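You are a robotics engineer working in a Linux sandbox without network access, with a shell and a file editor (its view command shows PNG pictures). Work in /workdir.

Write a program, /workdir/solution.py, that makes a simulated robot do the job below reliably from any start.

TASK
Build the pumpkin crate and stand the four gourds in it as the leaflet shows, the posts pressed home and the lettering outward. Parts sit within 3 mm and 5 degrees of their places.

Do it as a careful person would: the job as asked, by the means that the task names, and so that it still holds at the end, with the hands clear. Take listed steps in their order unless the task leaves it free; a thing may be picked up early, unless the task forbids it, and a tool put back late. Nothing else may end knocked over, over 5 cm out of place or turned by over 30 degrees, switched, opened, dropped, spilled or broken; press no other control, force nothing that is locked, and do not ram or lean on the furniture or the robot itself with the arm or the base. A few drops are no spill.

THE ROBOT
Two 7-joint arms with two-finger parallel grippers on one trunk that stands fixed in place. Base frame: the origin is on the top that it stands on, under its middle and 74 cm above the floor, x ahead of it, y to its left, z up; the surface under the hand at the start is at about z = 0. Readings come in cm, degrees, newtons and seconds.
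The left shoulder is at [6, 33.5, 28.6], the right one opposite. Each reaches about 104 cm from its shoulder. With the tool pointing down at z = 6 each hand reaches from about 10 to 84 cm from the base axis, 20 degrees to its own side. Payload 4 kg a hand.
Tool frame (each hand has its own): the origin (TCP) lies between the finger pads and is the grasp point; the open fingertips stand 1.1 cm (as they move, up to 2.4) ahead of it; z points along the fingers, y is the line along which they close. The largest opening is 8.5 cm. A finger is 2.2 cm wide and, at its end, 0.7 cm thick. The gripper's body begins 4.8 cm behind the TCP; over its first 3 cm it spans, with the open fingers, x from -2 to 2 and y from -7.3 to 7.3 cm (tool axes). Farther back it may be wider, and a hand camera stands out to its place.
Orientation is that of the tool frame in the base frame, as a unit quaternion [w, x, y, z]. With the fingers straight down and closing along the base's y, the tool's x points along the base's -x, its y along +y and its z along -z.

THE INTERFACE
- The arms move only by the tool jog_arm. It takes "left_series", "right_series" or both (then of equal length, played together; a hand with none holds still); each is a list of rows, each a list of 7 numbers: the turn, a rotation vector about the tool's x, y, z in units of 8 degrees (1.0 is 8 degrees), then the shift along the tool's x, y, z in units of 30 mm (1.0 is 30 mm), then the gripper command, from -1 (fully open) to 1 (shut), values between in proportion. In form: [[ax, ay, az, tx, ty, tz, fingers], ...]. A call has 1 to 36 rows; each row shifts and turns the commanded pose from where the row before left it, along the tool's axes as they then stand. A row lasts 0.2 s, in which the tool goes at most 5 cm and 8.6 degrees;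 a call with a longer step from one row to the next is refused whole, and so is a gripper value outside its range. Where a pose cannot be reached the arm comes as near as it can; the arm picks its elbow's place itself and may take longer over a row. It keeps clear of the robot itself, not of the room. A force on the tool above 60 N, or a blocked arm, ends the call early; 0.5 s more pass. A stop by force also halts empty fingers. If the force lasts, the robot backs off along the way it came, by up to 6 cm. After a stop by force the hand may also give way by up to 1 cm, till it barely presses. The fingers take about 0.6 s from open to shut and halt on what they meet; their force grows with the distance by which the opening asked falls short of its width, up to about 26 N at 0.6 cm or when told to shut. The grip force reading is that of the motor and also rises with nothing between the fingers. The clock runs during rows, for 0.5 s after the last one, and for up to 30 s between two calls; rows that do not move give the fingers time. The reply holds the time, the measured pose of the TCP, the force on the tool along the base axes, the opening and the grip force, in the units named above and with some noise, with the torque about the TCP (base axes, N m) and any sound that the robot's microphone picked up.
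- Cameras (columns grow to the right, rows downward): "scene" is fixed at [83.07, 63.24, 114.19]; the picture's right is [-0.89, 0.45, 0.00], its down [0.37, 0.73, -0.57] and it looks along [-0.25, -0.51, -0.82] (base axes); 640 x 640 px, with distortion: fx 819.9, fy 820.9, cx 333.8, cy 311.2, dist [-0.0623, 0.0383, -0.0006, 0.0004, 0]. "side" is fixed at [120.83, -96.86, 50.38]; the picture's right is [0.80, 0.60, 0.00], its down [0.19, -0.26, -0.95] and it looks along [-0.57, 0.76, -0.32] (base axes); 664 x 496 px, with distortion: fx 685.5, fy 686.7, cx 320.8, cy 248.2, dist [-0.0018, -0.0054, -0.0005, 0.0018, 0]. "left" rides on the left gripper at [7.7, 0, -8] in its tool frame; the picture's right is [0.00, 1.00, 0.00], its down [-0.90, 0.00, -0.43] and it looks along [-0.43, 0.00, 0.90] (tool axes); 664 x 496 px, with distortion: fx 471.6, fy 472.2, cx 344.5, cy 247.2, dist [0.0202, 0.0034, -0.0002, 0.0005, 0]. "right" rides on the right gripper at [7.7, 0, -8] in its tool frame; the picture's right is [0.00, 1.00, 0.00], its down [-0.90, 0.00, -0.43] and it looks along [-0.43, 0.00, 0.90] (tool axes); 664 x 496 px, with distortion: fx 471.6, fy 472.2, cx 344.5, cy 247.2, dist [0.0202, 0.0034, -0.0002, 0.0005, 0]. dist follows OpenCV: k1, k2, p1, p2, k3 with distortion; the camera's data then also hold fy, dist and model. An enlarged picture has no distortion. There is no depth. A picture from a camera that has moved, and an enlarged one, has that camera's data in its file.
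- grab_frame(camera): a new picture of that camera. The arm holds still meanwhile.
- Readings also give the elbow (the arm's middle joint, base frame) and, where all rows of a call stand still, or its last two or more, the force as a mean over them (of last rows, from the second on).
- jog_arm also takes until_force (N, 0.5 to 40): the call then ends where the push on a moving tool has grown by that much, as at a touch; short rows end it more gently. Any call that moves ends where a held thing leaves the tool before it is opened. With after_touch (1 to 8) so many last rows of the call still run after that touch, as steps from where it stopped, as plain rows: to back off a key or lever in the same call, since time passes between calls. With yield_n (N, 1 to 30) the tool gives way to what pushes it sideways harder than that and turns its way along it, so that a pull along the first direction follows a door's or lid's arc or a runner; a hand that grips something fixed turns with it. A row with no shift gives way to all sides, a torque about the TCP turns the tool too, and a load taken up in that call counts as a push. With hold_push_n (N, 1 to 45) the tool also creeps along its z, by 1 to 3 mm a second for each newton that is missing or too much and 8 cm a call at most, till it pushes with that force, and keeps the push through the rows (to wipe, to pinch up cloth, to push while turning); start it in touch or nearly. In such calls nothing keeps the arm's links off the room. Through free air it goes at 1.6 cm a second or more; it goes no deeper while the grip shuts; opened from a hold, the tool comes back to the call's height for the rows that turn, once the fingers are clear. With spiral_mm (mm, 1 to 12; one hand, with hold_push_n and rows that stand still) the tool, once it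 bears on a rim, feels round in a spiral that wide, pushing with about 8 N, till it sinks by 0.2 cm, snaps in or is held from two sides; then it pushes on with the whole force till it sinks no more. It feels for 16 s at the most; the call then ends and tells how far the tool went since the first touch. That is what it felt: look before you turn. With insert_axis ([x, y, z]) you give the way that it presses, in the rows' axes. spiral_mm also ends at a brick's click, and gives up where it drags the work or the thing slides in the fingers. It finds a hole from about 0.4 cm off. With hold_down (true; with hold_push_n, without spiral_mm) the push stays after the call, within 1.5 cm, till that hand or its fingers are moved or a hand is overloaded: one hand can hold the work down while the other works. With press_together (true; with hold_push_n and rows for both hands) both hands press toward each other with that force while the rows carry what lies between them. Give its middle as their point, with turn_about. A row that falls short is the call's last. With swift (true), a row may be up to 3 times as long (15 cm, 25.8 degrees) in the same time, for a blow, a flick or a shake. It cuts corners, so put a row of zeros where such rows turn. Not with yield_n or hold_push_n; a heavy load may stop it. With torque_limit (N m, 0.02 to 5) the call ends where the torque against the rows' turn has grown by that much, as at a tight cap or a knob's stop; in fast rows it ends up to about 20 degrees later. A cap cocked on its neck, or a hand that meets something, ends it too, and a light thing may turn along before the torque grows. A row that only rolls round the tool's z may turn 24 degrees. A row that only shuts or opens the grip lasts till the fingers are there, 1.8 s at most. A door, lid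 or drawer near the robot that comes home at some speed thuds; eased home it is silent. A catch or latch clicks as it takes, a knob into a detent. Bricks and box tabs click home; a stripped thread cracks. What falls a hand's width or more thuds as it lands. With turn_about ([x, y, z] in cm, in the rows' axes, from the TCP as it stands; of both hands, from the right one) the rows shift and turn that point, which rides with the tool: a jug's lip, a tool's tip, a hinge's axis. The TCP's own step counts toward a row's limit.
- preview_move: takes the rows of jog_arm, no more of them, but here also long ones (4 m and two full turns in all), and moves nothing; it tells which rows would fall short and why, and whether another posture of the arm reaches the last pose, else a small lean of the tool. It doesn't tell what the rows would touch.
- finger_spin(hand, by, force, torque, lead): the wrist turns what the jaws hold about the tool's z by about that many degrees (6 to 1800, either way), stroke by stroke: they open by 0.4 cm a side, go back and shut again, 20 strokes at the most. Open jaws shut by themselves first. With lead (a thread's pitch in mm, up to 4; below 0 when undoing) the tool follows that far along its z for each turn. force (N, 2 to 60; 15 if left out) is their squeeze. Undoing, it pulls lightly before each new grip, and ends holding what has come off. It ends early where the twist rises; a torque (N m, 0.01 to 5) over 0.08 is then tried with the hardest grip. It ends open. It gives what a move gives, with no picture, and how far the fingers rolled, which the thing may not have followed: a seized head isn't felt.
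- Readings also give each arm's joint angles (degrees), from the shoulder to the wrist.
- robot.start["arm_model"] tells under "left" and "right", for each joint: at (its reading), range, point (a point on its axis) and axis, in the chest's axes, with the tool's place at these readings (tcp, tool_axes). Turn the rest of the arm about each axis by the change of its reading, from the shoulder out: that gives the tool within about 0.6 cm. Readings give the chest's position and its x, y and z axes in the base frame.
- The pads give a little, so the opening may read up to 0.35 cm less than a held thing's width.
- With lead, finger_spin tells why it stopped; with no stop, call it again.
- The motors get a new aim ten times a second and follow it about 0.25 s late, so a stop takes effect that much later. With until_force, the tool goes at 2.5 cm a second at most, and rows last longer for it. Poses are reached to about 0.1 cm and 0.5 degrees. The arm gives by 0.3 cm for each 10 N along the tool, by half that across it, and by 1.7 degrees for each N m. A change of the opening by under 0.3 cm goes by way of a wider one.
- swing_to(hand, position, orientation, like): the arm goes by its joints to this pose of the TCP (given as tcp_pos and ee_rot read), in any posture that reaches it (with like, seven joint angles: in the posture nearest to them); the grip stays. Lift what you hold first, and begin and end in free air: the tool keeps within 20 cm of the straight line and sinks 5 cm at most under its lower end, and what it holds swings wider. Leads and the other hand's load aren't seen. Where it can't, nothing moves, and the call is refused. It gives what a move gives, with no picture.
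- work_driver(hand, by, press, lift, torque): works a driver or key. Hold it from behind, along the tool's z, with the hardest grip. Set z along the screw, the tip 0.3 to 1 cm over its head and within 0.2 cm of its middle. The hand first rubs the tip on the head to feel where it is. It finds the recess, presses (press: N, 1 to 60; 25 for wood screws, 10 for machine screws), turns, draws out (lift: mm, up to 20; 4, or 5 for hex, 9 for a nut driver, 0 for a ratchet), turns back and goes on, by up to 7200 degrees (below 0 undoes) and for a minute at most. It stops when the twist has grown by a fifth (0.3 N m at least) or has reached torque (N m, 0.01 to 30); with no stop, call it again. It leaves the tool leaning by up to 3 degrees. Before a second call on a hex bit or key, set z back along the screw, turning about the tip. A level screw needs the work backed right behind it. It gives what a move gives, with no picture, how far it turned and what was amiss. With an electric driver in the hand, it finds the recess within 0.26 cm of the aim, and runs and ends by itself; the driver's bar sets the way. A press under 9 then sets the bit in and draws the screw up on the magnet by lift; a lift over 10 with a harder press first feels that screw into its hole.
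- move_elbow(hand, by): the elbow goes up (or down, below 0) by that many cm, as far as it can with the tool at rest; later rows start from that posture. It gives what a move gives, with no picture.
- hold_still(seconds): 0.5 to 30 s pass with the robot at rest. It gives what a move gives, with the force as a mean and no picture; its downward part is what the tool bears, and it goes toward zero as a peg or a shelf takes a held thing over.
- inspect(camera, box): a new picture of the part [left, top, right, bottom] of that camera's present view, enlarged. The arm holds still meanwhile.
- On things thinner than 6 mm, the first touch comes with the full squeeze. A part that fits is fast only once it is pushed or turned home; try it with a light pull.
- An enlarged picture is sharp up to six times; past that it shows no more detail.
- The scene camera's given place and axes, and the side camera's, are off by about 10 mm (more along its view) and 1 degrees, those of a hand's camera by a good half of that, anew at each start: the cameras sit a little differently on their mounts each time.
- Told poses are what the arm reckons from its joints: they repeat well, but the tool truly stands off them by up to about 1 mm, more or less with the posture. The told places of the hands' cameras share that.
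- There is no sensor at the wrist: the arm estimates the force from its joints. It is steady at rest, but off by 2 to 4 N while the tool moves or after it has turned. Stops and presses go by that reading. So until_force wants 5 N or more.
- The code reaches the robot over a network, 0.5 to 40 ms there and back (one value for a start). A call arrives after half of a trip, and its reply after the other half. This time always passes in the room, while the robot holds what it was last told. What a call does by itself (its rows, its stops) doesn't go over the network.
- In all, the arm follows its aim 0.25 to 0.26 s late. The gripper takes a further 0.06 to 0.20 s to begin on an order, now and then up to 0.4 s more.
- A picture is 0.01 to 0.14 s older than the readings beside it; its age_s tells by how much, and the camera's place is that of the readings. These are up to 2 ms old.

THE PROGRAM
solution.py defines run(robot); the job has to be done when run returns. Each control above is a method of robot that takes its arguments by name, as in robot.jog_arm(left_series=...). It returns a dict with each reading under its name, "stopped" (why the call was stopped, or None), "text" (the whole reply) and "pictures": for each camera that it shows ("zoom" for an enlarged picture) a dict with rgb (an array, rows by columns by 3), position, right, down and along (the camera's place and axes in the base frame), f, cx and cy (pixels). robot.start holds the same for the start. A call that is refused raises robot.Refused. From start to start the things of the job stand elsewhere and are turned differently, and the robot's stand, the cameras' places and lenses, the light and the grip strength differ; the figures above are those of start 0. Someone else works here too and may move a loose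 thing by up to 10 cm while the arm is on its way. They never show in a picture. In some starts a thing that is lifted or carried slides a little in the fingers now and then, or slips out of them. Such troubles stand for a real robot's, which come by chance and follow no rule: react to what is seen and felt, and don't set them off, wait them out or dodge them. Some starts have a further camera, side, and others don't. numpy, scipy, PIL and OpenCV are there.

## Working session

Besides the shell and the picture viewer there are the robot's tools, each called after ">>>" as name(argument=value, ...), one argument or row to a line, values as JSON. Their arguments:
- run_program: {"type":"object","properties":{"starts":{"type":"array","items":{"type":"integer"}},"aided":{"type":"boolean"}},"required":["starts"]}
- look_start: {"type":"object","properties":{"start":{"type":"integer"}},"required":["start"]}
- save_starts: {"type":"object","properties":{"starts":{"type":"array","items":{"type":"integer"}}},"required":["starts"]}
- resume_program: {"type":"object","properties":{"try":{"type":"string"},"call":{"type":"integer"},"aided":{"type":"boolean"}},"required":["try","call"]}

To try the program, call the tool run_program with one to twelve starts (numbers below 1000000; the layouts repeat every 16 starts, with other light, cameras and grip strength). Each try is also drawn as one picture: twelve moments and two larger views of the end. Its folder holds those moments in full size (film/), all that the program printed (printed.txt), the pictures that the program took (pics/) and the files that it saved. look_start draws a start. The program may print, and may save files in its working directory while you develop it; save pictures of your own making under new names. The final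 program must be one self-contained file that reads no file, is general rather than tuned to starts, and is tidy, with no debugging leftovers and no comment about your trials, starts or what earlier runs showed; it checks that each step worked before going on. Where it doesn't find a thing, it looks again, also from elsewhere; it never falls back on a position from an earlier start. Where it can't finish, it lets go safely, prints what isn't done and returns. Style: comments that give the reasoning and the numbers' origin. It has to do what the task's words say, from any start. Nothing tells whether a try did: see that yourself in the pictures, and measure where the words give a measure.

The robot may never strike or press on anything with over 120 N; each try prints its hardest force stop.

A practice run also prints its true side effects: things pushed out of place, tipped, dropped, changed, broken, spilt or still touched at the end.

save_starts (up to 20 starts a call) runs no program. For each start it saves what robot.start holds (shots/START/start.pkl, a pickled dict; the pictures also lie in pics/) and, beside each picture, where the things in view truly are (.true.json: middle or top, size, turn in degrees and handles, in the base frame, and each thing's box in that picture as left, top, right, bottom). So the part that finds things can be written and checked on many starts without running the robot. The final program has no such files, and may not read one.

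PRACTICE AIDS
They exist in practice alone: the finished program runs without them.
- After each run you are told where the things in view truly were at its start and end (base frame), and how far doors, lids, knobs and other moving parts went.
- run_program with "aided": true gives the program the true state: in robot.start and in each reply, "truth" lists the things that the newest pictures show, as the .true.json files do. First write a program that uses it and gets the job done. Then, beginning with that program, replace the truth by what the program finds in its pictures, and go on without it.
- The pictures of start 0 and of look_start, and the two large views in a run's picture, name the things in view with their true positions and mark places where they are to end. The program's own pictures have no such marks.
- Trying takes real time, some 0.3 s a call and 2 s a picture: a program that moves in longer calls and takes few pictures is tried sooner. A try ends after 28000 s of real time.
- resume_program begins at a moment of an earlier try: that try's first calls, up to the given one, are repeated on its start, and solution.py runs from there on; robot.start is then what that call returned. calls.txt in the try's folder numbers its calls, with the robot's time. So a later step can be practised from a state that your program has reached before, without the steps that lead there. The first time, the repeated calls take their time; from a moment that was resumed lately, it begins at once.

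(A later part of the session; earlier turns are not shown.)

```bash
cd /workdir && cat src/4_bench.py
```

```text
# ---------------------------------------------------------------- what stands where


class Kind:
    """What the parts of one kind share. Heights count from the part's origin: it reaches
    from -below to top, and the TCP holds it at grasp. mark shows which way is up."""

    def __init__(self, name, shape, length, width, top, grasp, period, mark=None, below=0.0):
        self.name, self.shape, self.mark, self.period = name, shape, mark, period
        self.half, self.width, self.top, self.below, self.grasp = length / 2, width, top, below, grasp
        self.plate = width == THICKNESS
        self.opening = width + 1.9  # wide enough for what the cameras may be off by
        self.middle = np.array([0, 0, top / 2 if self.plate else POST_HEIGHT / 2])
        self.flip = about(self.middle, pose(roll=180))


# The fingertips reach up to 2.4 cm past the TCP. These grasps keep them clear of the
# slat under a lettered one, and the palm clear of a gourd's stem.
POST = Kind("post", post_shape(), POST_WIDTH, POST_WIDTH, POST_HEIGHT, 6.0, 90,
            peg_shape(TENON_WIDTH, -TENON_LENGTH, 0), TENON_LENGTH)
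PANEL = Kind("end panel", plate_shape(10.4, 6), 10.4, THICKNESS, 6, 4.4, 180, handle_shape())
SLAT = Kind("slat", plate_shape(18.4, 3), 18.4, THICKNESS, 3, 3.6, 180)
GOURD = Kind("gourd", GourdShape(), 4.7, 4.7, 8.3, 4.6, 0, peg_shape(0.55, 7.0, 8.2))


class Part:
    """One part of the kit; home is its pose in its board's hole or slot."""

    def __init__(self, kind, board, home, colour=None):
        self.kind, self.board, self.home, self.colour = kind, board, home, colour
        self.T = None        # where it was last known to be
        self.place = None    # its pose on the crate's floor, once it is in
        self.letters = 0     # on a lettered slat, the sign of y on the lettered face
        self.hand = None     # the arm that carries it
        self.span = None     # the width between that arm's pads
        self.held = None     # its pose in that tool's frame
        self.gripped = self.first_seen = None  # that pose on gripping: as known, as seen
        self.tried = []      # where the tool has gone to take or drag it after a fall

    def tries(self, tool):
        """How often the tool has been near this pose before: what failed is likely to fail again."""
        return sum(distance < 1.5 and angle < 15 for distance, angle in (gap(tool, T) for T in self.tried))

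    def __str__(self):
        return f"{self.colour or ''} {self.kind.name}".strip()


class Board:
    """A board that the kit's parts come on, and the arm that serves it."""

    def __init__(self, arm, width, thickness):
        self.arm, self.width, self.thickness = arm, width, thickness
        self.shape = board_shape(width, thickness)
        self.T = None


def turned(T, period, toward):
    """The same pose of a part with this symmetry, its heading nearest to `toward`."""
    turn = wrap(toward - heading(T))
    return T @ pose(yaw=period * round(turn / period) if period else turn)


def upright(T):
    return pose(T[:3, 3], heading(T))


class Bench:
    """Where everything is, and how the hand cameras find that out."""

    def __init__(self, robot):
        self.left, self.right = Arm(robot, "left"), Arm(robot, "right")
        self.floor = None
        self.boards = posts, slats = Board(self.left, 19, 1.8), Board(self.right, 21.5, 1.5)
        # The boards' holes and slots (1 cm deep). Plates are taken from the open side first.
        self.parts = [Part(POST, posts, pose((x, y, 0))) for x in (5.5, 12) for y in (-4.5, 4.5)]
        self.parts += [Part(PANEL, slats, pose((x, 0, -1), 90)) for x in (-7.5, -12.5)]
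        self.parts += [Part(SLAT, slats, pose((x, 0, -1), 90)) for x in (12.5, 7.5, 2.5, -2.5)]
        self.parts += [Part(GOURD, posts, None, colour) for colour in ("orange", "green") * 2]

    def waiting(self, kind, colour=None):
        return [p for p in self.parts if p.kind is kind and p.colour == colour and p.place is None]

    def placed(self, kind=None):
        return [p for p in self.parts if p.place is not None and kind in (None, p.kind)]

    def others(self, *but):
        """Shapes and poses of the parts and boards that stand about."""
        things = [(p.kind.shape, p.T) for p in self.parts if p not in but and p.hand is None]
        things += [(b.shape, b.T) for b in self.boards if b not in but]
        return [(shape, T) for shape, T in things if T is not None]

    def surroundings(self, part):
        return self.others(part) + [(floor_shape(()), self.floor), (leaflet_shape(), np.eye(4))]

    def ground(self, point):
        """The height of the board, or else the table, under this point."""
        return max(b.thickness * (np.abs(apply(inv(b.T), point)[:2]) < (BOARD_LENGTH / 2, b.width / 2)).all()
                   for b in self.boards if b.T is not None)

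    def look(self, arm):
        view = arm.look()
        view.in_front += [(p.kind.shape, view.tool @ p.held) for p in self.parts if p.hand is arm]
        return view

    def overviews(self, arm, *places):
        """Pictures straight down from these places of the TCP, as long as more are wanted."""
        for at in places:
            arm.travel(hand_pose(at, 0, 25), 22)
            yield self.look(arm)

    # ------------------------------------------------------------ the crate

    def crate_shape(self):
        posts = self.placed(POST)
        shape = floor_shape([s for s in SOCKETS if all(np.linalg.norm(p.place[:2, 3] - s) > 1 for p in posts)])
        for post in posts:
            shape.add(POST.shape, post.place)
        return shape

    def set_floor(self, T):
        self.floor = T
        for part in self.placed():
            part.T = T @ part.place

    def fit_crate(self, views, span=0.5, but=None):
        """The crate stands loose, so its place is brought up to date before each use."""
        found = fit(views, self.crate_shape(), self.floor, [span, span, 0, 0, 0, 3 * span], [1, 1, 0, 0, 0, 3],
                    self.others(but, *self.placed(POST)))
        print('   crate', untwist(inv(self.floor) @ found.T)[[0, 1, 5]], round(found.share, 2), found.count)  #D
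        # In flat light a third of its edges fade; a wrong place explains under 0.4 of them.
        if found.good(0.45, 40):
            self.set_floor(found.T)
        return found.good(0.45, 40)

    def find_crate(self, arm):
        """Search all the table between the boards for the floor's sockets and seats."""
        shape = self.crate_shape()
        for view in self.overviews(arm, (48, 14 * arm.sign, 35), (42, 0, 35), (52, 0, 30)):
            T = search_flat(view, shape, FLOOR_TOP, (28, 64, -24, 24), np.arange(0, 180, 2))
            if self.floor is not None:
                T = turned(T, 180, heading(self.floor))
            walls = [(p.kind.shape, T @ p.place) for p in self.placed() if p.kind is not POST]
            others = self.others(*self.placed()) + walls
            found = fit([view], shape, T, [0.4, 0.4, 0, 0, 0, 2], [1, 1, 1, 1, 1, 3], others)
            print('   find crate', untwist(found.T), round(found.share, 2), found.count)  #D
            if found.good(0.6, 60):
                return self.set_floor(at_height(upright(found.T), FLOOR_TOP))
        raise Trouble("the crate's floor was not found")

    def calibrate(self, arm):
        """The camera's place on its mount, from five views of the bare floor at different
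        heights and headings."""
        shape, free = floor_shape(SOCKETS), [1, 1, 1, 1, 1, 3]
        spots = ((-80, 20, 4, 0), (0, 14, 1, 0), (0, 22, 4, -6), (0, 22, 4, 6), (80, 20, 4, 0))
        for _ in range(3):
            self.find_crate(arm)
            x, y = self.floor[:2, 3]
            views, good = [], []
            for yaw, z, out, aside in spots[::-arm.sign]:
                arm.go(hand_pose(apply(pose((x, y, z), yaw), (out, aside, 0)), yaw))
                view = arm.look()
                yaws = heading(self.floor) + np.arange(-4, 5, 2)
                T = search_flat(view, shape, FLOOR_TOP, (x - 3, x + 3, y - 3, y + 3), yaws)
                found = fit([view], shape, T, [0.4, 0.4, 1.5, 0, 0, 0], free)
                found = fit([view], shape, found.T, [0.3, 0.3, 0, 0, 0, 2], free)
                views.append(view)
                good += [(view, found.T)] * int(found.good(0.6))
            if len(good) < 4:
                continue
            fix, T, _ = calibrate(*zip(*good), shape)
            for view in views:
                view.camera = view.told @ fix
            fix, T, worst = calibrate(views, [refine([view], shape, T, free).T for view in views], shape)
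            print('   cal', untwist(fix), untwist(T), round(worst, 2))  #D
            if worst < 1.0:
                arm.fix = fix
                return self.set_floor(T)
        raise Trouble(f"the {arm.side} hand's camera could not be calibrated")

    # ------------------------------------------------------------ the boards

    def board_views(self, board):
        sign = board.arm.sign
        return self.overviews(board.arm, (50, 29 * sign, 35), (44, 22 * sign, 38), (52, 36 * sign, 35))

    def find_board(self, board, but=None):
        """The rim gives the board's place roughly, as slots and the table's edge run beside
        its ends. The parts in it settle that, and which way round it lies."""
        on_it = [p for p in self.parts if p.board is board and p.place is None and p is not but]
        shape = copy.deepcopy(board.shape)
        for part in on_it:
            if part.kind is not GOURD:
                shape.add(part.kind.shape, part.home)
        region = (32, 66, *sorted((10 * board.arm.sign, 50 * board.arm.sign)))
        views, starts = [], [] if board.T is None else [board.T]
        for view in self.board_views(board):
            views.append(view)
            for yaws in (np.arange(-44, 46, 2), np.arange(46, 136, 2)):
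                T = search_flat(view, board.shape, board.thickness, region, yaws)
                ways = [T, T @ pose(yaw=180)] if board.T is None else [turned(T, 180, heading(board.T))]
                starts += [way @ pose((2.2 * k, 0, 0)) for way in ways for k in range(-3, 4)]
            found = best_of(fit(views, shape, T, [1.2, 0.5, 0, 0, 0, 2], [2, 1, 0, 0, 0, 3]) for T in starts)
            print('   board', untwist(found.T), round(found.share, 2), found.count)  #D
            # Off by one slot, five of the six plates still match: 0.6 of the edges, against 0.9.
            if found.good(0.75, 80):
                break
            starts = [found.T]
        if not found.good(0.6, 80):
            raise Trouble(f"the board on the {board.arm.side} was not found")
        for part in on_it:
            if part.kind is not GOURD:
                part.T = found.T @ part.home
            elif part.T is not None:
                part.T = found.T @ inv(board.T) @ part.T
        board.T = found.T

    def painted(self, views, part, T, colour):
        """Whether a plate at T has this colour, all along its upper edge and both faces."""
        points = apply(T, [(x, 0, z) for x in np.linspace(-0.8, 0.8, 15) * part.kind.half
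                           for z in part.kind.top * np.array([0.5, 0.9])])
        tints = [view.sample(view.project(points), view.tint(colour))[
            view.inside(view.project(points)) & ~view.hidden(points, self.others(part))] for view in views]
        return np.concatenate(tints + [[0]]).mean() > 0.4

    def gourds_in(self, view, colour):
        def outside_crate(points):
            return (np.abs(apply(inv(self.floor), points)[..., :2]) > (11.8, 7.8)).any(-1)

        # They are looked for on their board; one on the table is farther along the same ray.
        waist = GourdShape.WAIST
        spots = gourd_spots(view, colour, self.boards[0].thickness + waist, outside_crate)
        return [view.on_plane(view.project(spot), self.ground(spot) + waist)[0] - waist * UP for spot in spots]

    def find_gourds(self, board):
        for view in self.board_views(board):
            spots = {colour: self.gourds_in(view, colour) for colour in ("orange", "green")}
            if all(len(found) == 2 for found in spots.values()):
                for colour, found in spots.items():
                    for gourd, spot in zip(self.waiting(GOURD, colour), sorted(found, key=lambda s: -s[0])):
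                        gourd.T = pose(spot)
                return
        raise Trouble("two orange and two green gourds were not found")

    def find_teal_slats(self, board):
        slats = self.waiting(SLAT)
        for view in self.board_views(board):
            teal = [slat for slat in slats if self.painted([view], slat, slat.T, "teal")]
            if len(teal) == 2:
                for slat in teal:
                    slat.colour = "teal"
                return
        raise Trouble("two plain and two lettered slats were not found")

    def survey(self):
        self.left.park()
        self.right.park()
        for board, find_colours in zip(self.boards, (self.find_gourds, self.find_teal_slats)):
            self.calibrate(board.arm)
            self.find_board(board)
            find_colours(board)
            board.arm.park()
        print([str(p) for p in self.parts])  #D

    # ------------------------------------------------------------ single parts

    def fit_part(self, part, views, T, span, sigma, shrink=2):
        """A gourd is fitted by its colour's outline, as its ribs would mislead, and upright."""
        if part.kind is GOURD:
            views = [view.silhouette(part.colour, shrink) for view in views]
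            span, sigma = [*span[:3], 0, 0, 0], [*sigma[:3], 0, 0, 0]
        found = fit(views, part.kind.shape, T, span, sigma, self.others(part))
        print('   fit', part.kind.name, untwist(inv(T) @ found.T), round(found.share, 2), found.count)  #D
        return found

    def follow_gourds(self, view, wanted):
        """Gourds stand loose, so each picture of them brings their places up to date."""
        for colour in ("orange", "green"):
            gourds, spots = self.waiting(GOURD, colour), dict(enumerate(self.gourds_in(view, colour)))
            while gourds and spots:
                distance, gourd, k = min(((np.linalg.norm((g.T[:3, 3] - spot)[:2]), g, k)
                                          for g in gourds for k, spot in spots.items()), key=lambda pair: pair[0])
                gourds.remove(gourd)
                spot = spots.pop(k)
                # One that is partly hidden seems up to 2 cm off; none is moved by over 10.
                if (1.0 if gourd is wanted else 2.2) < distance < 13:
                    print('   gourd moved', colour, gourd.T[:2, 3], spot)  #D
                    gourd.T = pose(spot, heading(gourd.T))

    def examine(self, arm, part):
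        """Find a standing part exactly. A plate is seen from both sides, since from
        straight above its ends merge with those of its slot."""
        kind = part.kind
        if kind.plate:
            spots = [hand_pose(apply(part.T, (-3, y, kind.top + 16)), heading(part.T), 25) for y in (-8, 8)]
        else:
            spots = [hand_pose(apply(part.T, (0, 0, kind.top + 6)), heading(part.T))]
        views = []
        for spot in spots:
            arm.travel(arm.within_reach(spot), 15)
            views.append(self.look(arm))
        if not kind.plate:
            self.follow_gourds(views[0], part)
        span = 1.2 if kind is GOURD else 0.6
        found = self.fit_part(part, views, part.T, [span, span, 0, 0, 0, 3], [1, 1, 0, 0, 0, 3])
        if not found.good(0.5, 20):
            raise Trouble(f"the {part} is not where it was")
        part.T = found.T
        return views

    def lettering(self, part, T, views):
        """+1 if the pale letters are on the +y face of the slat at T, -1 if on the other, 0 if
        unclear. Along them the red light varies by a factor of 2.5, along bare paint by 1.2."""
        spread = {1: [], -1: []}
        for view in views:
            facing = unit(apply(inv(T), view.eye))[1]
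            side = 1 if facing > 0 else -1
            y = side * THICKNESS / 2
            points = apply(T, [(x, y, z) for x in np.arange(-7, 7, 0.1) for z in (1.4, 1.7, 2.0)])
            at = view.project(points)
            seen = view.inside(at) & ~view.hidden(points, self.others(part))
            if abs(facing) > 0.15 and seen.sum() > 100:
                red = np.log(view.sample(at[seen])[:, 0] + 10)
                spread[side].append(np.percentile(red, 90) - np.percentile(red, 20))
        print('   lettering', {k: np.round(v, 2).tolist() for k, v in spread.items()})  #D
        front, back = (np.median(spread[side] or [0.55]) for side in (1, -1))  # an unseen face: halfway
        return np.sign(front - back) if abs(front - back) > 0.15 else 0

    def watch(self, place):
        """The left hand looks on from one side, where it sees how a plate hangs in the
        right one. It comes from near the crate's long axis: the leaflet (x under 36) and
        the arm's reach rule out the rest."""
        arm, axis = self.left, heading(turned(self.floor, 180, 90))
        target = apply(self.floor, (place[0, 3], 0.5 * place[1, 3], 5.5))
        for lean, aside in ((-30, -40), (-30, -33), (-30, 38), (-22, -35), (-22, 30), (-22, -25), (-15, -20)):
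            T = aimed(hand_pose((0, 0, 0), axis + aside, lean), (0, 0, 37), target)
            if 30 < np.linalg.norm(arm.wrist(T)) < REACH - 1 and T[0, 3] > 36 and abs(heading(T)) < 125:
                break
        print('   watch', lean, aside, T[:3, 3])  #D
        arm.travel(T, 17)

    def observe(self, part, T, drops, angles):
        """The plate's pose as the left hand sees it against the crate. It is thought to be
        at T, but may have slid along its own plane and pivoted by these amounts."""
        shape, others = part.kind.shape, self.others(part)
        view = self.left.look()
        view.in_front.append((finger_shape(self.right.opening), self.right.T))
        crate = fit([view], self.crate_shape(), self.floor, [0.6, 0.6, 0, 0, 0, 2], [0.5, 0.5, 0.3, 0.5, 0.5, 2],
                    self.others(part, *self.placed(POST)) + [(shape, T)])
        print('   seen crate', untwist(inv(self.floor) @ crate.T), round(crate.share, 2), crate.count)  #D
        if not crate.good(0.5, 60):
            raise Trouble("the crate is not where it was")
        view.camera = self.floor @ inv(crate.T) @ view.camera
        # Between the posts its ends are hidden, but there it has no play either.
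        play = 1.0 if part.place is None else 0.0
        sigma = [play, 0.03, 1, 0, 8, 0.1]
        found = best_of([refine([view], shape, T, sigma, others),
                         fit([view], shape, T, [0.3 * play, 0, 0.3, 0, 2, 0], sigma, others)])
        if not found.good(0.8, 40):
            starts = [T @ pose((0, 0, -drop)) @ about((0, 0, part.kind.top - 0.5), pose(pitch=angle))
                      for drop in drops for angle in angles]
            found = best_of([found] + [fit([view], shape, start, [0.6 * play, 0, 0.8, 0, 3.5, 0], sigma, others)
                                       for start in starts])
        print('   seen', part.kind.name, untwist(inv(T) @ found.T), round(found.share, 2), found.count)  #D
        # Standing on the floor, it has no lower edge to show.
        if not (found.good(0.6, 35) if play else found.good(0.35, 20)):
            raise Trouble(f"the {part} was not seen at the crate")
        return found.T

    # ------------------------------------------------------------ a lost part

    def views_around(self, arm, middle):
        """A view of one spot from above and four from around that. The spot shows 4 cm
        above their middles, clear of the fingers."""
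        target = np.array([np.clip(middle[0], 42, 62), np.clip(middle[1], -42, 42), 2])
        axis = unit(np.cross(target - arm.shoulder, UP))

        def spread(left, away):
            turns = (twist(np.r_[0, 0, 0, away * axis]) @ pose(roll=roll - left) @ hand_pose((0, 0, 0), 0, lean)
                     for lean, roll in ((19, 0), (3, 19), (35, 19), (35, -19), (3, -19)))
            tools = (aimed(turn, (0, -4, 38), target) for turn in turns)
            return [T for T in tools if arm.in_range(T) and T[0, 3] > LEAFLET_FOOT - 2]

        # All of them lean as far as it takes to keep the wrist in reach and off the wall.
        tools = max((spread(left, away) for left in (0, 5, 10, 15) for away in (0, 5, -5, 10, -10, 15, -15)), key=len)
        views = [self.look(arm) for T in tools if arm.get_to(T)]
        if len(views) < 3:
            raise Trouble(f"the {arm.side} hand can't get over the spot")
        return views

    def find_gourd(self, part, views, middle, relief):
        """The best fit for a gourd near middle, by its colour."""
        others, sigma = self.others(part), [2, 2, 2, 25, 25, 0]
        starts = search_gourd(views, part.colour, middle, others, relief)
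        views = [view.silhouette(part.colour, 1) for view in views]
        fits = [fit(views, GOURD.shape, T, [0.8, 0.8, 0.8, 0, 0, 0], sigma, others) for T in starts]
        return refine(views, GOURD.shape, best_of([Fit(part.T)] + fits).T, sigma, others)

    def find_wooden(self, part, views, likely, relief):
        """The best fit for a post or plate: at the likely poses, else by its long edges."""
        kind, others = part.kind, self.others(part) + [(floor_shape(()), self.floor)]

        def tried(T, nudges=()):
            found = fit_fallen(views, kind.shape, T, others, nudges)
            clear = [relief.over(apply(found.T, outline.points)) > 0.2 for outline in found.outlines]
            on_leaflet = apply(found.T, kind.middle)[0] < LEAFLET_FOOT - 3
            if on_leaflet or not clear or np.concatenate(clear).mean() < 0.6:
                return Fit(T)  # these are the edges of some other thing
            teal = kind is SLAT and self.painted(views, part, found.T, "teal")
            return found if teal == (part.colour == "teal") else Fit(T)

        if kind.plate:
            corner = (kind.half, THICKNESS / 2, 0)
            long_edges = [[corner, (x, THICKNESS / 2, z)] for x, z in ((-kind.half, 0), (kind.half, kind.top))]
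            nudges = [about((0, 0, z), pose(roll=way * 36 / kind.top)) for z in (0, kind.top) for way in (1, -1)]
            nudges += [pose(by) for by in ((0.4, 0, 0), (-0.4, 0, 0), (0, 0, 1), (0, 0, -1))]
        else:
            long_edges = [[(kind.half, y, z) for z in (0, kind.top)] for y in (kind.half, GROOVE_WIDTH / 2)]
            nudges = [pose((0, 0, z)) for z in (0.5, -0.5, 1.1, -1.1)]
        found = best_of(tried(T) for T in likely)
        if not found.good(0.8, 200):
            starts = search_edges(views, kind.shape, long_edges, self.surroundings(part))
            found = best_of([found] + [tried(T) for T in starts])
        return tried(found.T, nudges) if found.count else found

    def right_way_up(self, part, T, views):
        """Of the two poses that the outline allows, the true one. A tenon, stem or hand hole
        tells. A fallen slat still reads about the way it did when it was carried."""
        kind = part.kind

        def evidence(T):
            if kind.mark is not None:
                sigma = [0.2, 0.2, 0.1, 1, 1, 1] if kind is GOURD else [0.02] * 3 + [0.1] * 3
                body = [] if kind.plate else [(kind.shape, T)]
                return refine(views, kind.mark, T, sigma, self.others(part) + body).share
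            if part.letters:
                return 0.2 * self.lettering(part, T, views) * part.letters * (T[:3, 0] @ part.T[:3, 0])
            return 0

        print('   evidence', [(round(evidence(T), 2), round(T[2, 2], 2)) for T in (T, T @ kind.flip)])  #D
        # What stands has hardly turned head over heels.
        T = max((T, T @ kind.flip), key=lambda T: evidence(T) + 0.25 * T[2, 2] ** 3)
        if part.letters:
            part.letters = self.lettering(part, T, views)
        return T

    def locate(self, part, place, picked_at):
        """Find the part, however it lies. The search begins where it was last, and goes on
        over where it came from and all of the table that its hand can get at."""
        arm, kind = part.board.arm, part.kind
        last = apply(part.T, kind.middle)
        spots = [last, picked_at] + [np.array([x, y * arm.sign, 0]) for x in (42, 58) for y in (-12, 10, 32)]
        spots.sort(key=lambda spot: np.linalg.norm((spot - last)[:2]))
        likely = [] if kind is GOURD else [part.T, part.board.T @ part.home, self.floor @ place]
        second_looks = 2
        arm.grip(8.5)
        while spots:
            middle = spots.pop(0)
            spots = [spot for spot in spots if np.linalg.norm((spot - middle)[:2]) > 6]
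            views = self.views_around(arm, middle)
            self.fit_crate(views, 1.5, part)
            relief = Relief(self.surroundings(part), 0.3)
            if kind is GOURD:
                found, share, count = self.find_gourd(part, views, middle, relief), 0.4, 60
            else:
                found, share, count = self.find_wooden(part, views, likely, relief), 0.7, 150
            centre = apply(found.T, kind.middle)
            print('   LOCATE', part, middle, 'at', centre, 'tilt', round(slant(found.T[:3, 2])), round(found.share, 2), found.count)  #D
            # Off to one side, some of the views miss it.
            aside = np.linalg.norm((centre - middle)[:2]) > 8
            if aside and second_looks and found.good(0.85 * share, count / 2):
                spots.insert(0, centre)
                likely.append(found.T)
                second_looks -= 1
            elif found.good(share, count):
                part.T = self.right_way_up(part, found.T, views)
                return arm.park()
        raise Trouble(f"the {part} was not found")
```

```bash
cd /workdir && sed -n 1,340p src/5_job.py
```

```text
# ---------------------------------------------------------------- putting parts in


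def fits_in(relief, points, tool):
    """Whether a hand, given by its points, can come to this pose along its fingers."""
    return all(relief.over(apply(backed(tool, back), points)).min() > 0 for back in (0, 2.5, 5, 7.5))


class Assembly(Bench):
    """The leaflet's steps, for parts that stand upright where they are expected."""

    def room(self, part):
        """A function that tells how wide a berth, up to 0.6 cm, the hand gives the things
        around the part, at a pose and with an opening; 0 if it would touch them."""
        reliefs = {margin: Relief(self.surroundings(part), margin) for margin in (0.6, 0.3, 0.1)}
        points = functools.cache(hand_points)

        def berth(tool, opening):
            return next((margin for margin in reliefs if fits_in(reliefs[margin], points(opening), tool)), 0)

        return berth

    def roomiest(self, part, lean=0.0):
        """The part's pose, turned as far as its symmetry allows to where the fingers have
        most room for the usual grasp, and that room."""
        kind, berth = part.kind, self.room(part)
        turns = {POST: (0, -90, 90), GOURD: (0, -30, 30, -60, 60, -90, 90)}.get(kind, (0,))
        poses = [turned(part.T, kind.period, 0) @ pose(yaw=turn) for turn in turns]
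        rooms = [berth(T @ hand_pose((0, 0, kind.grasp), 0, lean), kind.opening) for T in poses]
        print('   room', rooms)  #D
        return poses[np.argmax(rooms)], max(rooms)

    def close_on(self, arm, part, grasp, span):
        arm.grip(0)
        print('   grip', arm.opening, arm.force)  #D
        # The pads give by up to 0.35 cm.
        if abs(arm.opening - span) > 0.45:
            raise Trouble(f"the fingers closed to {arm.opening} cm on the {part}")
        # The pads centre the part between them and square it to themselves.
        d = untwist(inv(arm.T) @ part.T @ grasp)
        print('   off', d)  #D
        part.held = part.gripped = twist([d[0], 0, d[2], 0, d[4], 0]) @ inv(grasp)
        part.hand, part.span = arm, arm.opening

    def pick(self, arm, part, lean=0.0):
        """The usual grasp, from above."""
        kind = part.kind
        grasp = hand_pose((0, 0, kind.grasp), 0, lean)
        tool = part.T @ grasp
        arm.travel(at_height(tool, max(14.5, tool[2, 3] + 7)), 15)
        arm.go(tool, step=0.5, until_force=12)
        sigma = [0 if kind.plate else 1, 1, 0, 0, 0, 1]
        found = self.fit_part(part, [self.look(arm)], part.T, [0, 0.2, 0, 0, 0, 0], sigma, 5)
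        if not found.good(0.3, 10):
            raise Trouble(f"the {part} is not between the fingers")
        if kind is not GOURD:
            part.T = found.T
        self.close_on(arm, part, grasp, kind.width)
        if kind is POST:
            part.first_seen = self.in_hand(part, self.look(arm), part.held, 0.3).T

    def lift(self, arm, height):
        """Gently out of the hole or slot, then on."""
        arm.go(shifted(arm.aim, (0, 0, 2)), step=0.5)
        arm.go(arm.above(arm.aim, height), step=2)

    def in_hand(self, part, view, held, span):
        view = copy.copy(view)
        view.in_front = view.in_front[:1]
        span = [0.4 * span, 0, span, 0, 3 * span, 0]
        found = self.fit_part(part, [view], view.tool @ held, span, [1, 0.1, 1, 0, 5, 1], 5)
        found.T = inv(view.tool) @ found.T
        return found

    def holds(self, part):
        """Empty fingers close on; a gourd that slides narrows or widens a little."""
        return part.hand is not None and part.hand.opening > 0.6 * part.span

    def check_held(self, part, view):
        """Is the part still in the fingers, and has a post slid in them? It is compared
        with the picture taken on gripping, so that errors of the model cancel."""
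        if not self.holds(part):
            raise Trouble(f"the {part} slipped out of the fingers")
        if part.kind is not POST:
            return
        expected = part.held @ inv(part.gripped) @ part.first_seen
        found = self.in_hand(part, view, expected, 0.3)
        if not found.good(0.7, 15):
            found = best_of([found] + [self.in_hand(part, view, expected @ pose((0, 0, z)), 0.8)
                                       for z in (0.6, -0.6, -1.6)])
        if found.good(0.5, 15):
            d = untwist(inv(part.first_seen) @ found.T)
            print('   slid', d)  #D
            slid = abs(d[0]) > 0.12 or abs(d[2]) > 0.2 or abs(d[4]) > 1.2  # else it's the camera's scatter
            part.held = part.gripped @ twist([d[0], 0, d[2], 0, d[4], 0]) if slid else part.gripped

    def tool_over(self, part, place, height):
        return self.floor @ pose((0, 0, height)) @ place @ inv(part.held)

    def bring(self, part, place, hover):
        """Carry the part to `hover` cm over its place, at 10 cm a second. It leaves its
        board by the side, so as to pass over few other parts."""
        arm, kind, board = part.hand, part.kind, part.board
        # 2 cm over the posts (8.6 cm) or the gourds' stems (10.1 cm), in case it slides.
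        height = (10.7 if kind.plate else 12.3) + kind.below + kind.grasp
        self.lift(arm, height)
        now, then = (apply(inv(board.T), T[:3, 3])[1] for T in (arm.aim, self.floor @ place))
        edge = board.width / 2 + 3
        arm.go(shifted(arm.aim, (np.clip(then, min(now, -edge), max(now, edge)) - now) * board.T[:3, 1]), step=2)
        arm.travel(at_height(self.tool_over(part, place, 0), height), height, step=2)
        high = self.look(arm)
        self.check_held(part, high)
        if not self.fit_crate([high]):
            self.find_crate(arm)
            high = self.look(arm)
        arm.travel(self.tool_over(part, place, hover), height, step=2)
        low = self.look(arm)
        self.check_held(part, low)
        if not self.fit_crate([high, low], 0.2):
            raise Trouble("the crate is not where it was")

    def lower(self, part, place, to, force, step=0.2):
        """Straight down till the part is `to` cm over its place or bears on something;
        returns the height that it has got to."""
        arm = part.hand
        arm.move(shifted(arm.aim, (0, 0, to - self.height(part, place))), step=step, settle=0, until_force=force)
        print('    lower', untwist(inv(self.floor @ place) @ arm.T @ part.held), arm.force, bool(arm.stopped), arm.heard)  #D
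        return self.height(part, place)

    def height(self, part, place):
        return (inv(self.floor @ place) @ part.hand.T @ part.held)[2, 3]

    def let_go(self, part, place, opening):
        arm = part.hand
        arm.grip(opening)
        part.hand, part.place, part.T = None, place, self.floor @ place
        arm.go(at_height(arm.aim, 17.5), step=2)

    def press(self, arm, T, depth, force, lean=0.0):
        """Press down at T with the shut fingertips, by that depth at most."""
        tips = backed(T @ hand_pose((0, 0, 0), 0, lean), finger_reach(0))
        arm.grip(0)
        arm.travel(shifted(tips, (0, 0, 1)), 17.5)
        arm.move(shifted(tips, (0, 0, -depth)), step=0.2, settle=0, until_force=force)
        print('    pressed', arm.T[2, 3] - tips[2, 3], arm.force, arm.heard)  #D
        arm.go(at_height(arm.aim, 17.5), step=2)

    # ------------------------------------------------------------ posts

    def lean_at(self, place):
        """At a far socket the hand leans, which brings the wrist nearer."""
        leans = (0, 10, 20, 30)
        tools = (self.floor @ place @ hand_pose((0, 0, POST.grasp), 0, lean) for lean in leans)
        return next((lean for lean, T in zip(leans, tools) if self.left.ceiling(T) > 20.5), leans[-1])

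    def set_post(self, part, place):
        """Fetch a post and push its tenon into the socket; if it meets the rim, look and aim again."""
        arm, lean = self.left, self.lean_at(place)
        print('POST', place[:2, 3], lean)  #D
        part.T = turned(part.T, 90, 0)
        arm.grip(POST.opening)
        self.examine(arm, part)
        part.T, _ = self.roomiest(part, lean)
        self.pick(arm, part, lean)
        self.bring(part, place, TENON_LENGTH + 1.8)
        for _ in range(4):
            # The tenon's chamfer makes up for about 0.1 cm.
            tip = apply(part.held, (0, 0, -TENON_LENGTH))
            arm.align(self.tool_over(part, place, TENON_LENGTH + 1.0), [tip], 0.06)
            # It snaps home at 3 to 6 N; over 12 N the post would slide in the fingers.
            self.lower(part, place, -0.8, 12)
            snapped = "snap" in arm.heard
            if not snapped:
                print('   NO SNAP')  #D
                self.check_held(part, self.look(arm))
            if snapped or self.height(part, place) < 0.7:
                self.let_go(part, place, POST.opening)
                return self.seat_post(part, snapped)
            arm.go(shifted(arm.aim, (0, 0, 2)), step=1)
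            view = self.look(arm)
            self.check_held(part, view)
            self.fit_crate([view])
        raise Trouble("the post would not go into its socket")

    def seat_post(self, part, snapped=False):
        """Press the post home unless it was heard to snap in, and see that it stands there."""
        arm = self.left
        if not snapped:
            top = part.T @ pose((0, 0, POST_HEIGHT + TENON_LENGTH))
            self.press(arm, top, TENON_LENGTH + 1.2, 25, self.lean_at(part.place))
            arm.grip(POST.opening)
        found = self.fit_part(part, [self.look(arm)], part.T, [0.3, 0.3, 1.0, 0, 0, 0], [1, 1, 1, 3, 3, 3])
        d = untwist(inv(part.T) @ found.T)
        if not found.good(0.5, 40) or max(np.linalg.norm(d[:2]), d[2]) > 0.3 or np.linalg.norm(d[3:]) > 4:
            raise Trouble("the post is not home")

    # ------------------------------------------------------------ walls

    def fetch_wall(self, part, place):
        """Grasp a plate; a lettered one the way round that will turn its letters outward."""
        arm = self.right
        print('WALL', part, place[:3, 3])  #D
        arm.grip(part.kind.opening)
        part.T, part.letters = turned(part.T, 180, -90), 0
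        views = self.examine(arm, part)
        if part.colour:
            outward, side = -np.sign(inv(place)[1, 3]), self.lettering(part, part.T, views)
            if not side:
                raise Trouble("the slat's lettering was not made out")
            part.T, part.letters = part.T @ pose(yaw=0 if side == outward else 180), outward
        self.watch(place)
        self.pick(arm, part)

    def see_held(self, part, angles):
        """Where the plate in the right hand is. Edges behind it can put the picture off by
        0.2 cm or 1.5 degrees, so a change that small is believed only in part."""
        T = self.observe(part, self.right.T @ part.held, (-0.3, 1.2), angles)
        d = untwist(inv(self.right.T @ part.held) @ T)
        slid = max(abs(d[0]), abs(d[2])) > 0.25 or abs(d[4]) > 2
        part.held = part.held @ twist(d * [1, 0, 1, 0, 1, 0] * (1.0 if slid else 0.4))
        print('   in hand', untwist(inv(part.gripped) @ part.held))  #D
        return T

    def thread(self, part, place):
        """Lengthwise a plate has only 0.05 cm of play in the grooves. So one end goes in
        first, 0.22 cm short of its groove's back and 0.9 cm lower than the other; it is
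        pushed against that back, and then the other end follows. Returns whether both are in."""
        arm, half, top = self.right, part.kind.half, POST_HEIGHT - place[2, 3]

        def at(x, z, rise=0.0):
            plate = pose((x, 0, top + z)) @ about((-half, 0, 0), pose(pitch=-np.degrees(rise / half / 2)))
            return self.floor @ place @ plate @ inv(part.held)

        arm.go(at(0.22, 0.5, 0.9))
        self.fit_crate([self.look(arm)], 0.2)
        self.see_held(part, range(-12, 13, 6))
        arm.align(at(0.22, 0.5, 0.9), apply(part.held, [(half, 0, 0), (-half, 0, 0)]), 0.04)
        arm.move(at(0.22, -0.5, 0.9), at(-0.08, -0.5, 0.9), step=0.15, settle=2)
        arm.move(at(-0.1, -0.5, 0.6), at(-0.1, -0.5, 0.3), at(-0.1, -0.5), step=0.2, settle=2)
        self.fit_crate([self.look(arm)], 0.3)
        T = self.see_held(part, (-6, 0, 6))
        ends = apply(inv(self.floor @ place) @ T, [(-half, 0, 0), (half, 0, 0)])[:, 2] - top
        print('    seen ends', ends, arm.force)  #D
        if ends.max() < -0.2:
            arm.move(at(0, ends.mean() - 0.4), step=0.2, settle=0, until_force=12)
            return True
        print('   BLOCKED')  #D
        # A plate that hangs askew wedges between the posts: level it, then draw it out.
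        arm.move(at(0, ends.max()), at(0, 1.5), step=0.3)
        return False

    def set_wall(self, part, place):
        """Fetch a panel or slat and slide it down its grooves till it bears on what is under it."""
        self.fetch_wall(part, place)
        self.bring(part, place, POST_HEIGHT - place[2, 3] + 3)
        for _ in range(4):
            self.see_held(part, range(-36, 37, 6))
            if self.thread(part, place):
                break
        else:
            raise Trouble(f"the {part} would not go into its grooves")
        height = self.lower(part, place, 0.8, 8, 0.5)
        if not self.right.stopped:
            height = self.lower(part, place, -1.0, 8)
        self.let_go(part, place, part.kind.opening)
        self.seat_wall(part, height)

    def seat_wall(self, part, height=POST_HEIGHT):
        """See that a plate, let go at that height, is all the way down; else press its higher end."""
        kind = part.kind
        for _ in range(3):
            T = self.observe(part, part.T, -np.arange(0, max(height, 0) + 1, 1.2), (0,))
            ends = apply(inv(part.T) @ T, [(-kind.half, 0, 0), (kind.half, 0, 0)])[:, 2]
            print('    seated', ends)  #D
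            if ends.max() < 0.22:
                return
            spot = pose((0.4 * kind.half * np.sign(ends[1] - ends[0]), 0, kind.top + ends.max()))
            self.press(self.right, part.T @ spot, ends.max() + 0.8, 14)
        raise Trouble(f"the {part} is stuck {ends.max():.1f} cm over its place")

    # ------------------------------------------------------------ gourds

    def set_gourd(self, part, place):
        """Fetch a gourd and stand it in its seat. That is 0.7 cm wider than its foot needs,
        so it doesn't centre the gourd: the aim has to be exact."""
        arm = self.left
        print('GOURD', part, place[:2, 3])  #D
        part.T = turned(part.T, 0, 0)
        arm.grip(GOURD.opening)
        self.examine(arm, part)
        part.T, _ = self.roomiest(part)
        self.pick(arm, part)
        self.bring(part, place, 9.5)
        arm.align(self.tool_over(part, place, 8.5), [part.held[:3, 3]], 0.06)
        height = self.lower(part, place, 2.0, 8, 0.5)
        if not arm.stopped:
            height = self.lower(part, place, -1.5, 6, 0.15)
        # The arm gives by 0.1 cm at the touch. A gourd that touches down sooner has slid or
        # pivoted in the fingers, and would be left leaning on the seat's rim.
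        if height > 0.12:
            raise Trouble(f"the {part} touched down {height:.1f} cm too soon")
        # The crate's wall is 2.8 cm from the seat, so the fingers open only a little.
        self.let_go(part, place, part.span + 0.9)
        if not self.gourd_seated(part):
            raise Trouble(f"the {part} does not stand in its seat")

    def gourd_seated(self, part):
        """Whether the left hand, from above, sees the gourd within 0.3 cm of its place."""
        found = self.fit_part(part, [self.look(self.left)], part.T, [0.4, 0.4, 0, 0, 0, 0], [1, 1, 0, 0, 0, 0])
        return found.good(0.35, 15) and gap(found.T, part.T)[0] < 0.3


# ---------------------------------------------------------------- when a step fails


EDGE_DEPTH = 0.9  # enough for the flat of the pads, behind their rounded tips


def levelled(tool):
    """The fit of a lying part is good to about 3 degrees, so a smaller slope from one
    finger to the other is taken for none: both tips then reach what it lies on."""
    slope = 90 - slant(tool[:3, 1])
    return tool @ pose(roll=slope) if abs(slope) < 5 else tool


def grasps(kind, T):
    """Ways to hold a part that lies anyhow, at T: the tool's pose in the part's frame, the
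    width between the pads, and a cost for how far the way is from the usual, firm one."""
    if kind is GOURD:
        # In the crate the walls may leave room only for a grip askew to its axis, above
        # its waist. The width then grows to the body's length of 7 cm.
        for yaw, high in itertools.product(range(0, 360, 10), (0.7, 1.4, 2.1)):
            grasp = inv(T) @ hand_pose(apply(T, GourdShape.WAIST * UP) + high * UP, yaw)
            askew = abs(grasp[2, 1])
            yield grasp, min(kind.width + 2.7 * askew ** 1.3, 7.0), 3 + 3 * askew + high
    if not kind.plate:
        leans = [lean * way for lean in (0, 20, 40, 55, 70, 85, 100) for way in (1, -1)][1:]
        lows = (0, -1.2, 1.6, 3.2) if kind is POST else (0, -1)
```

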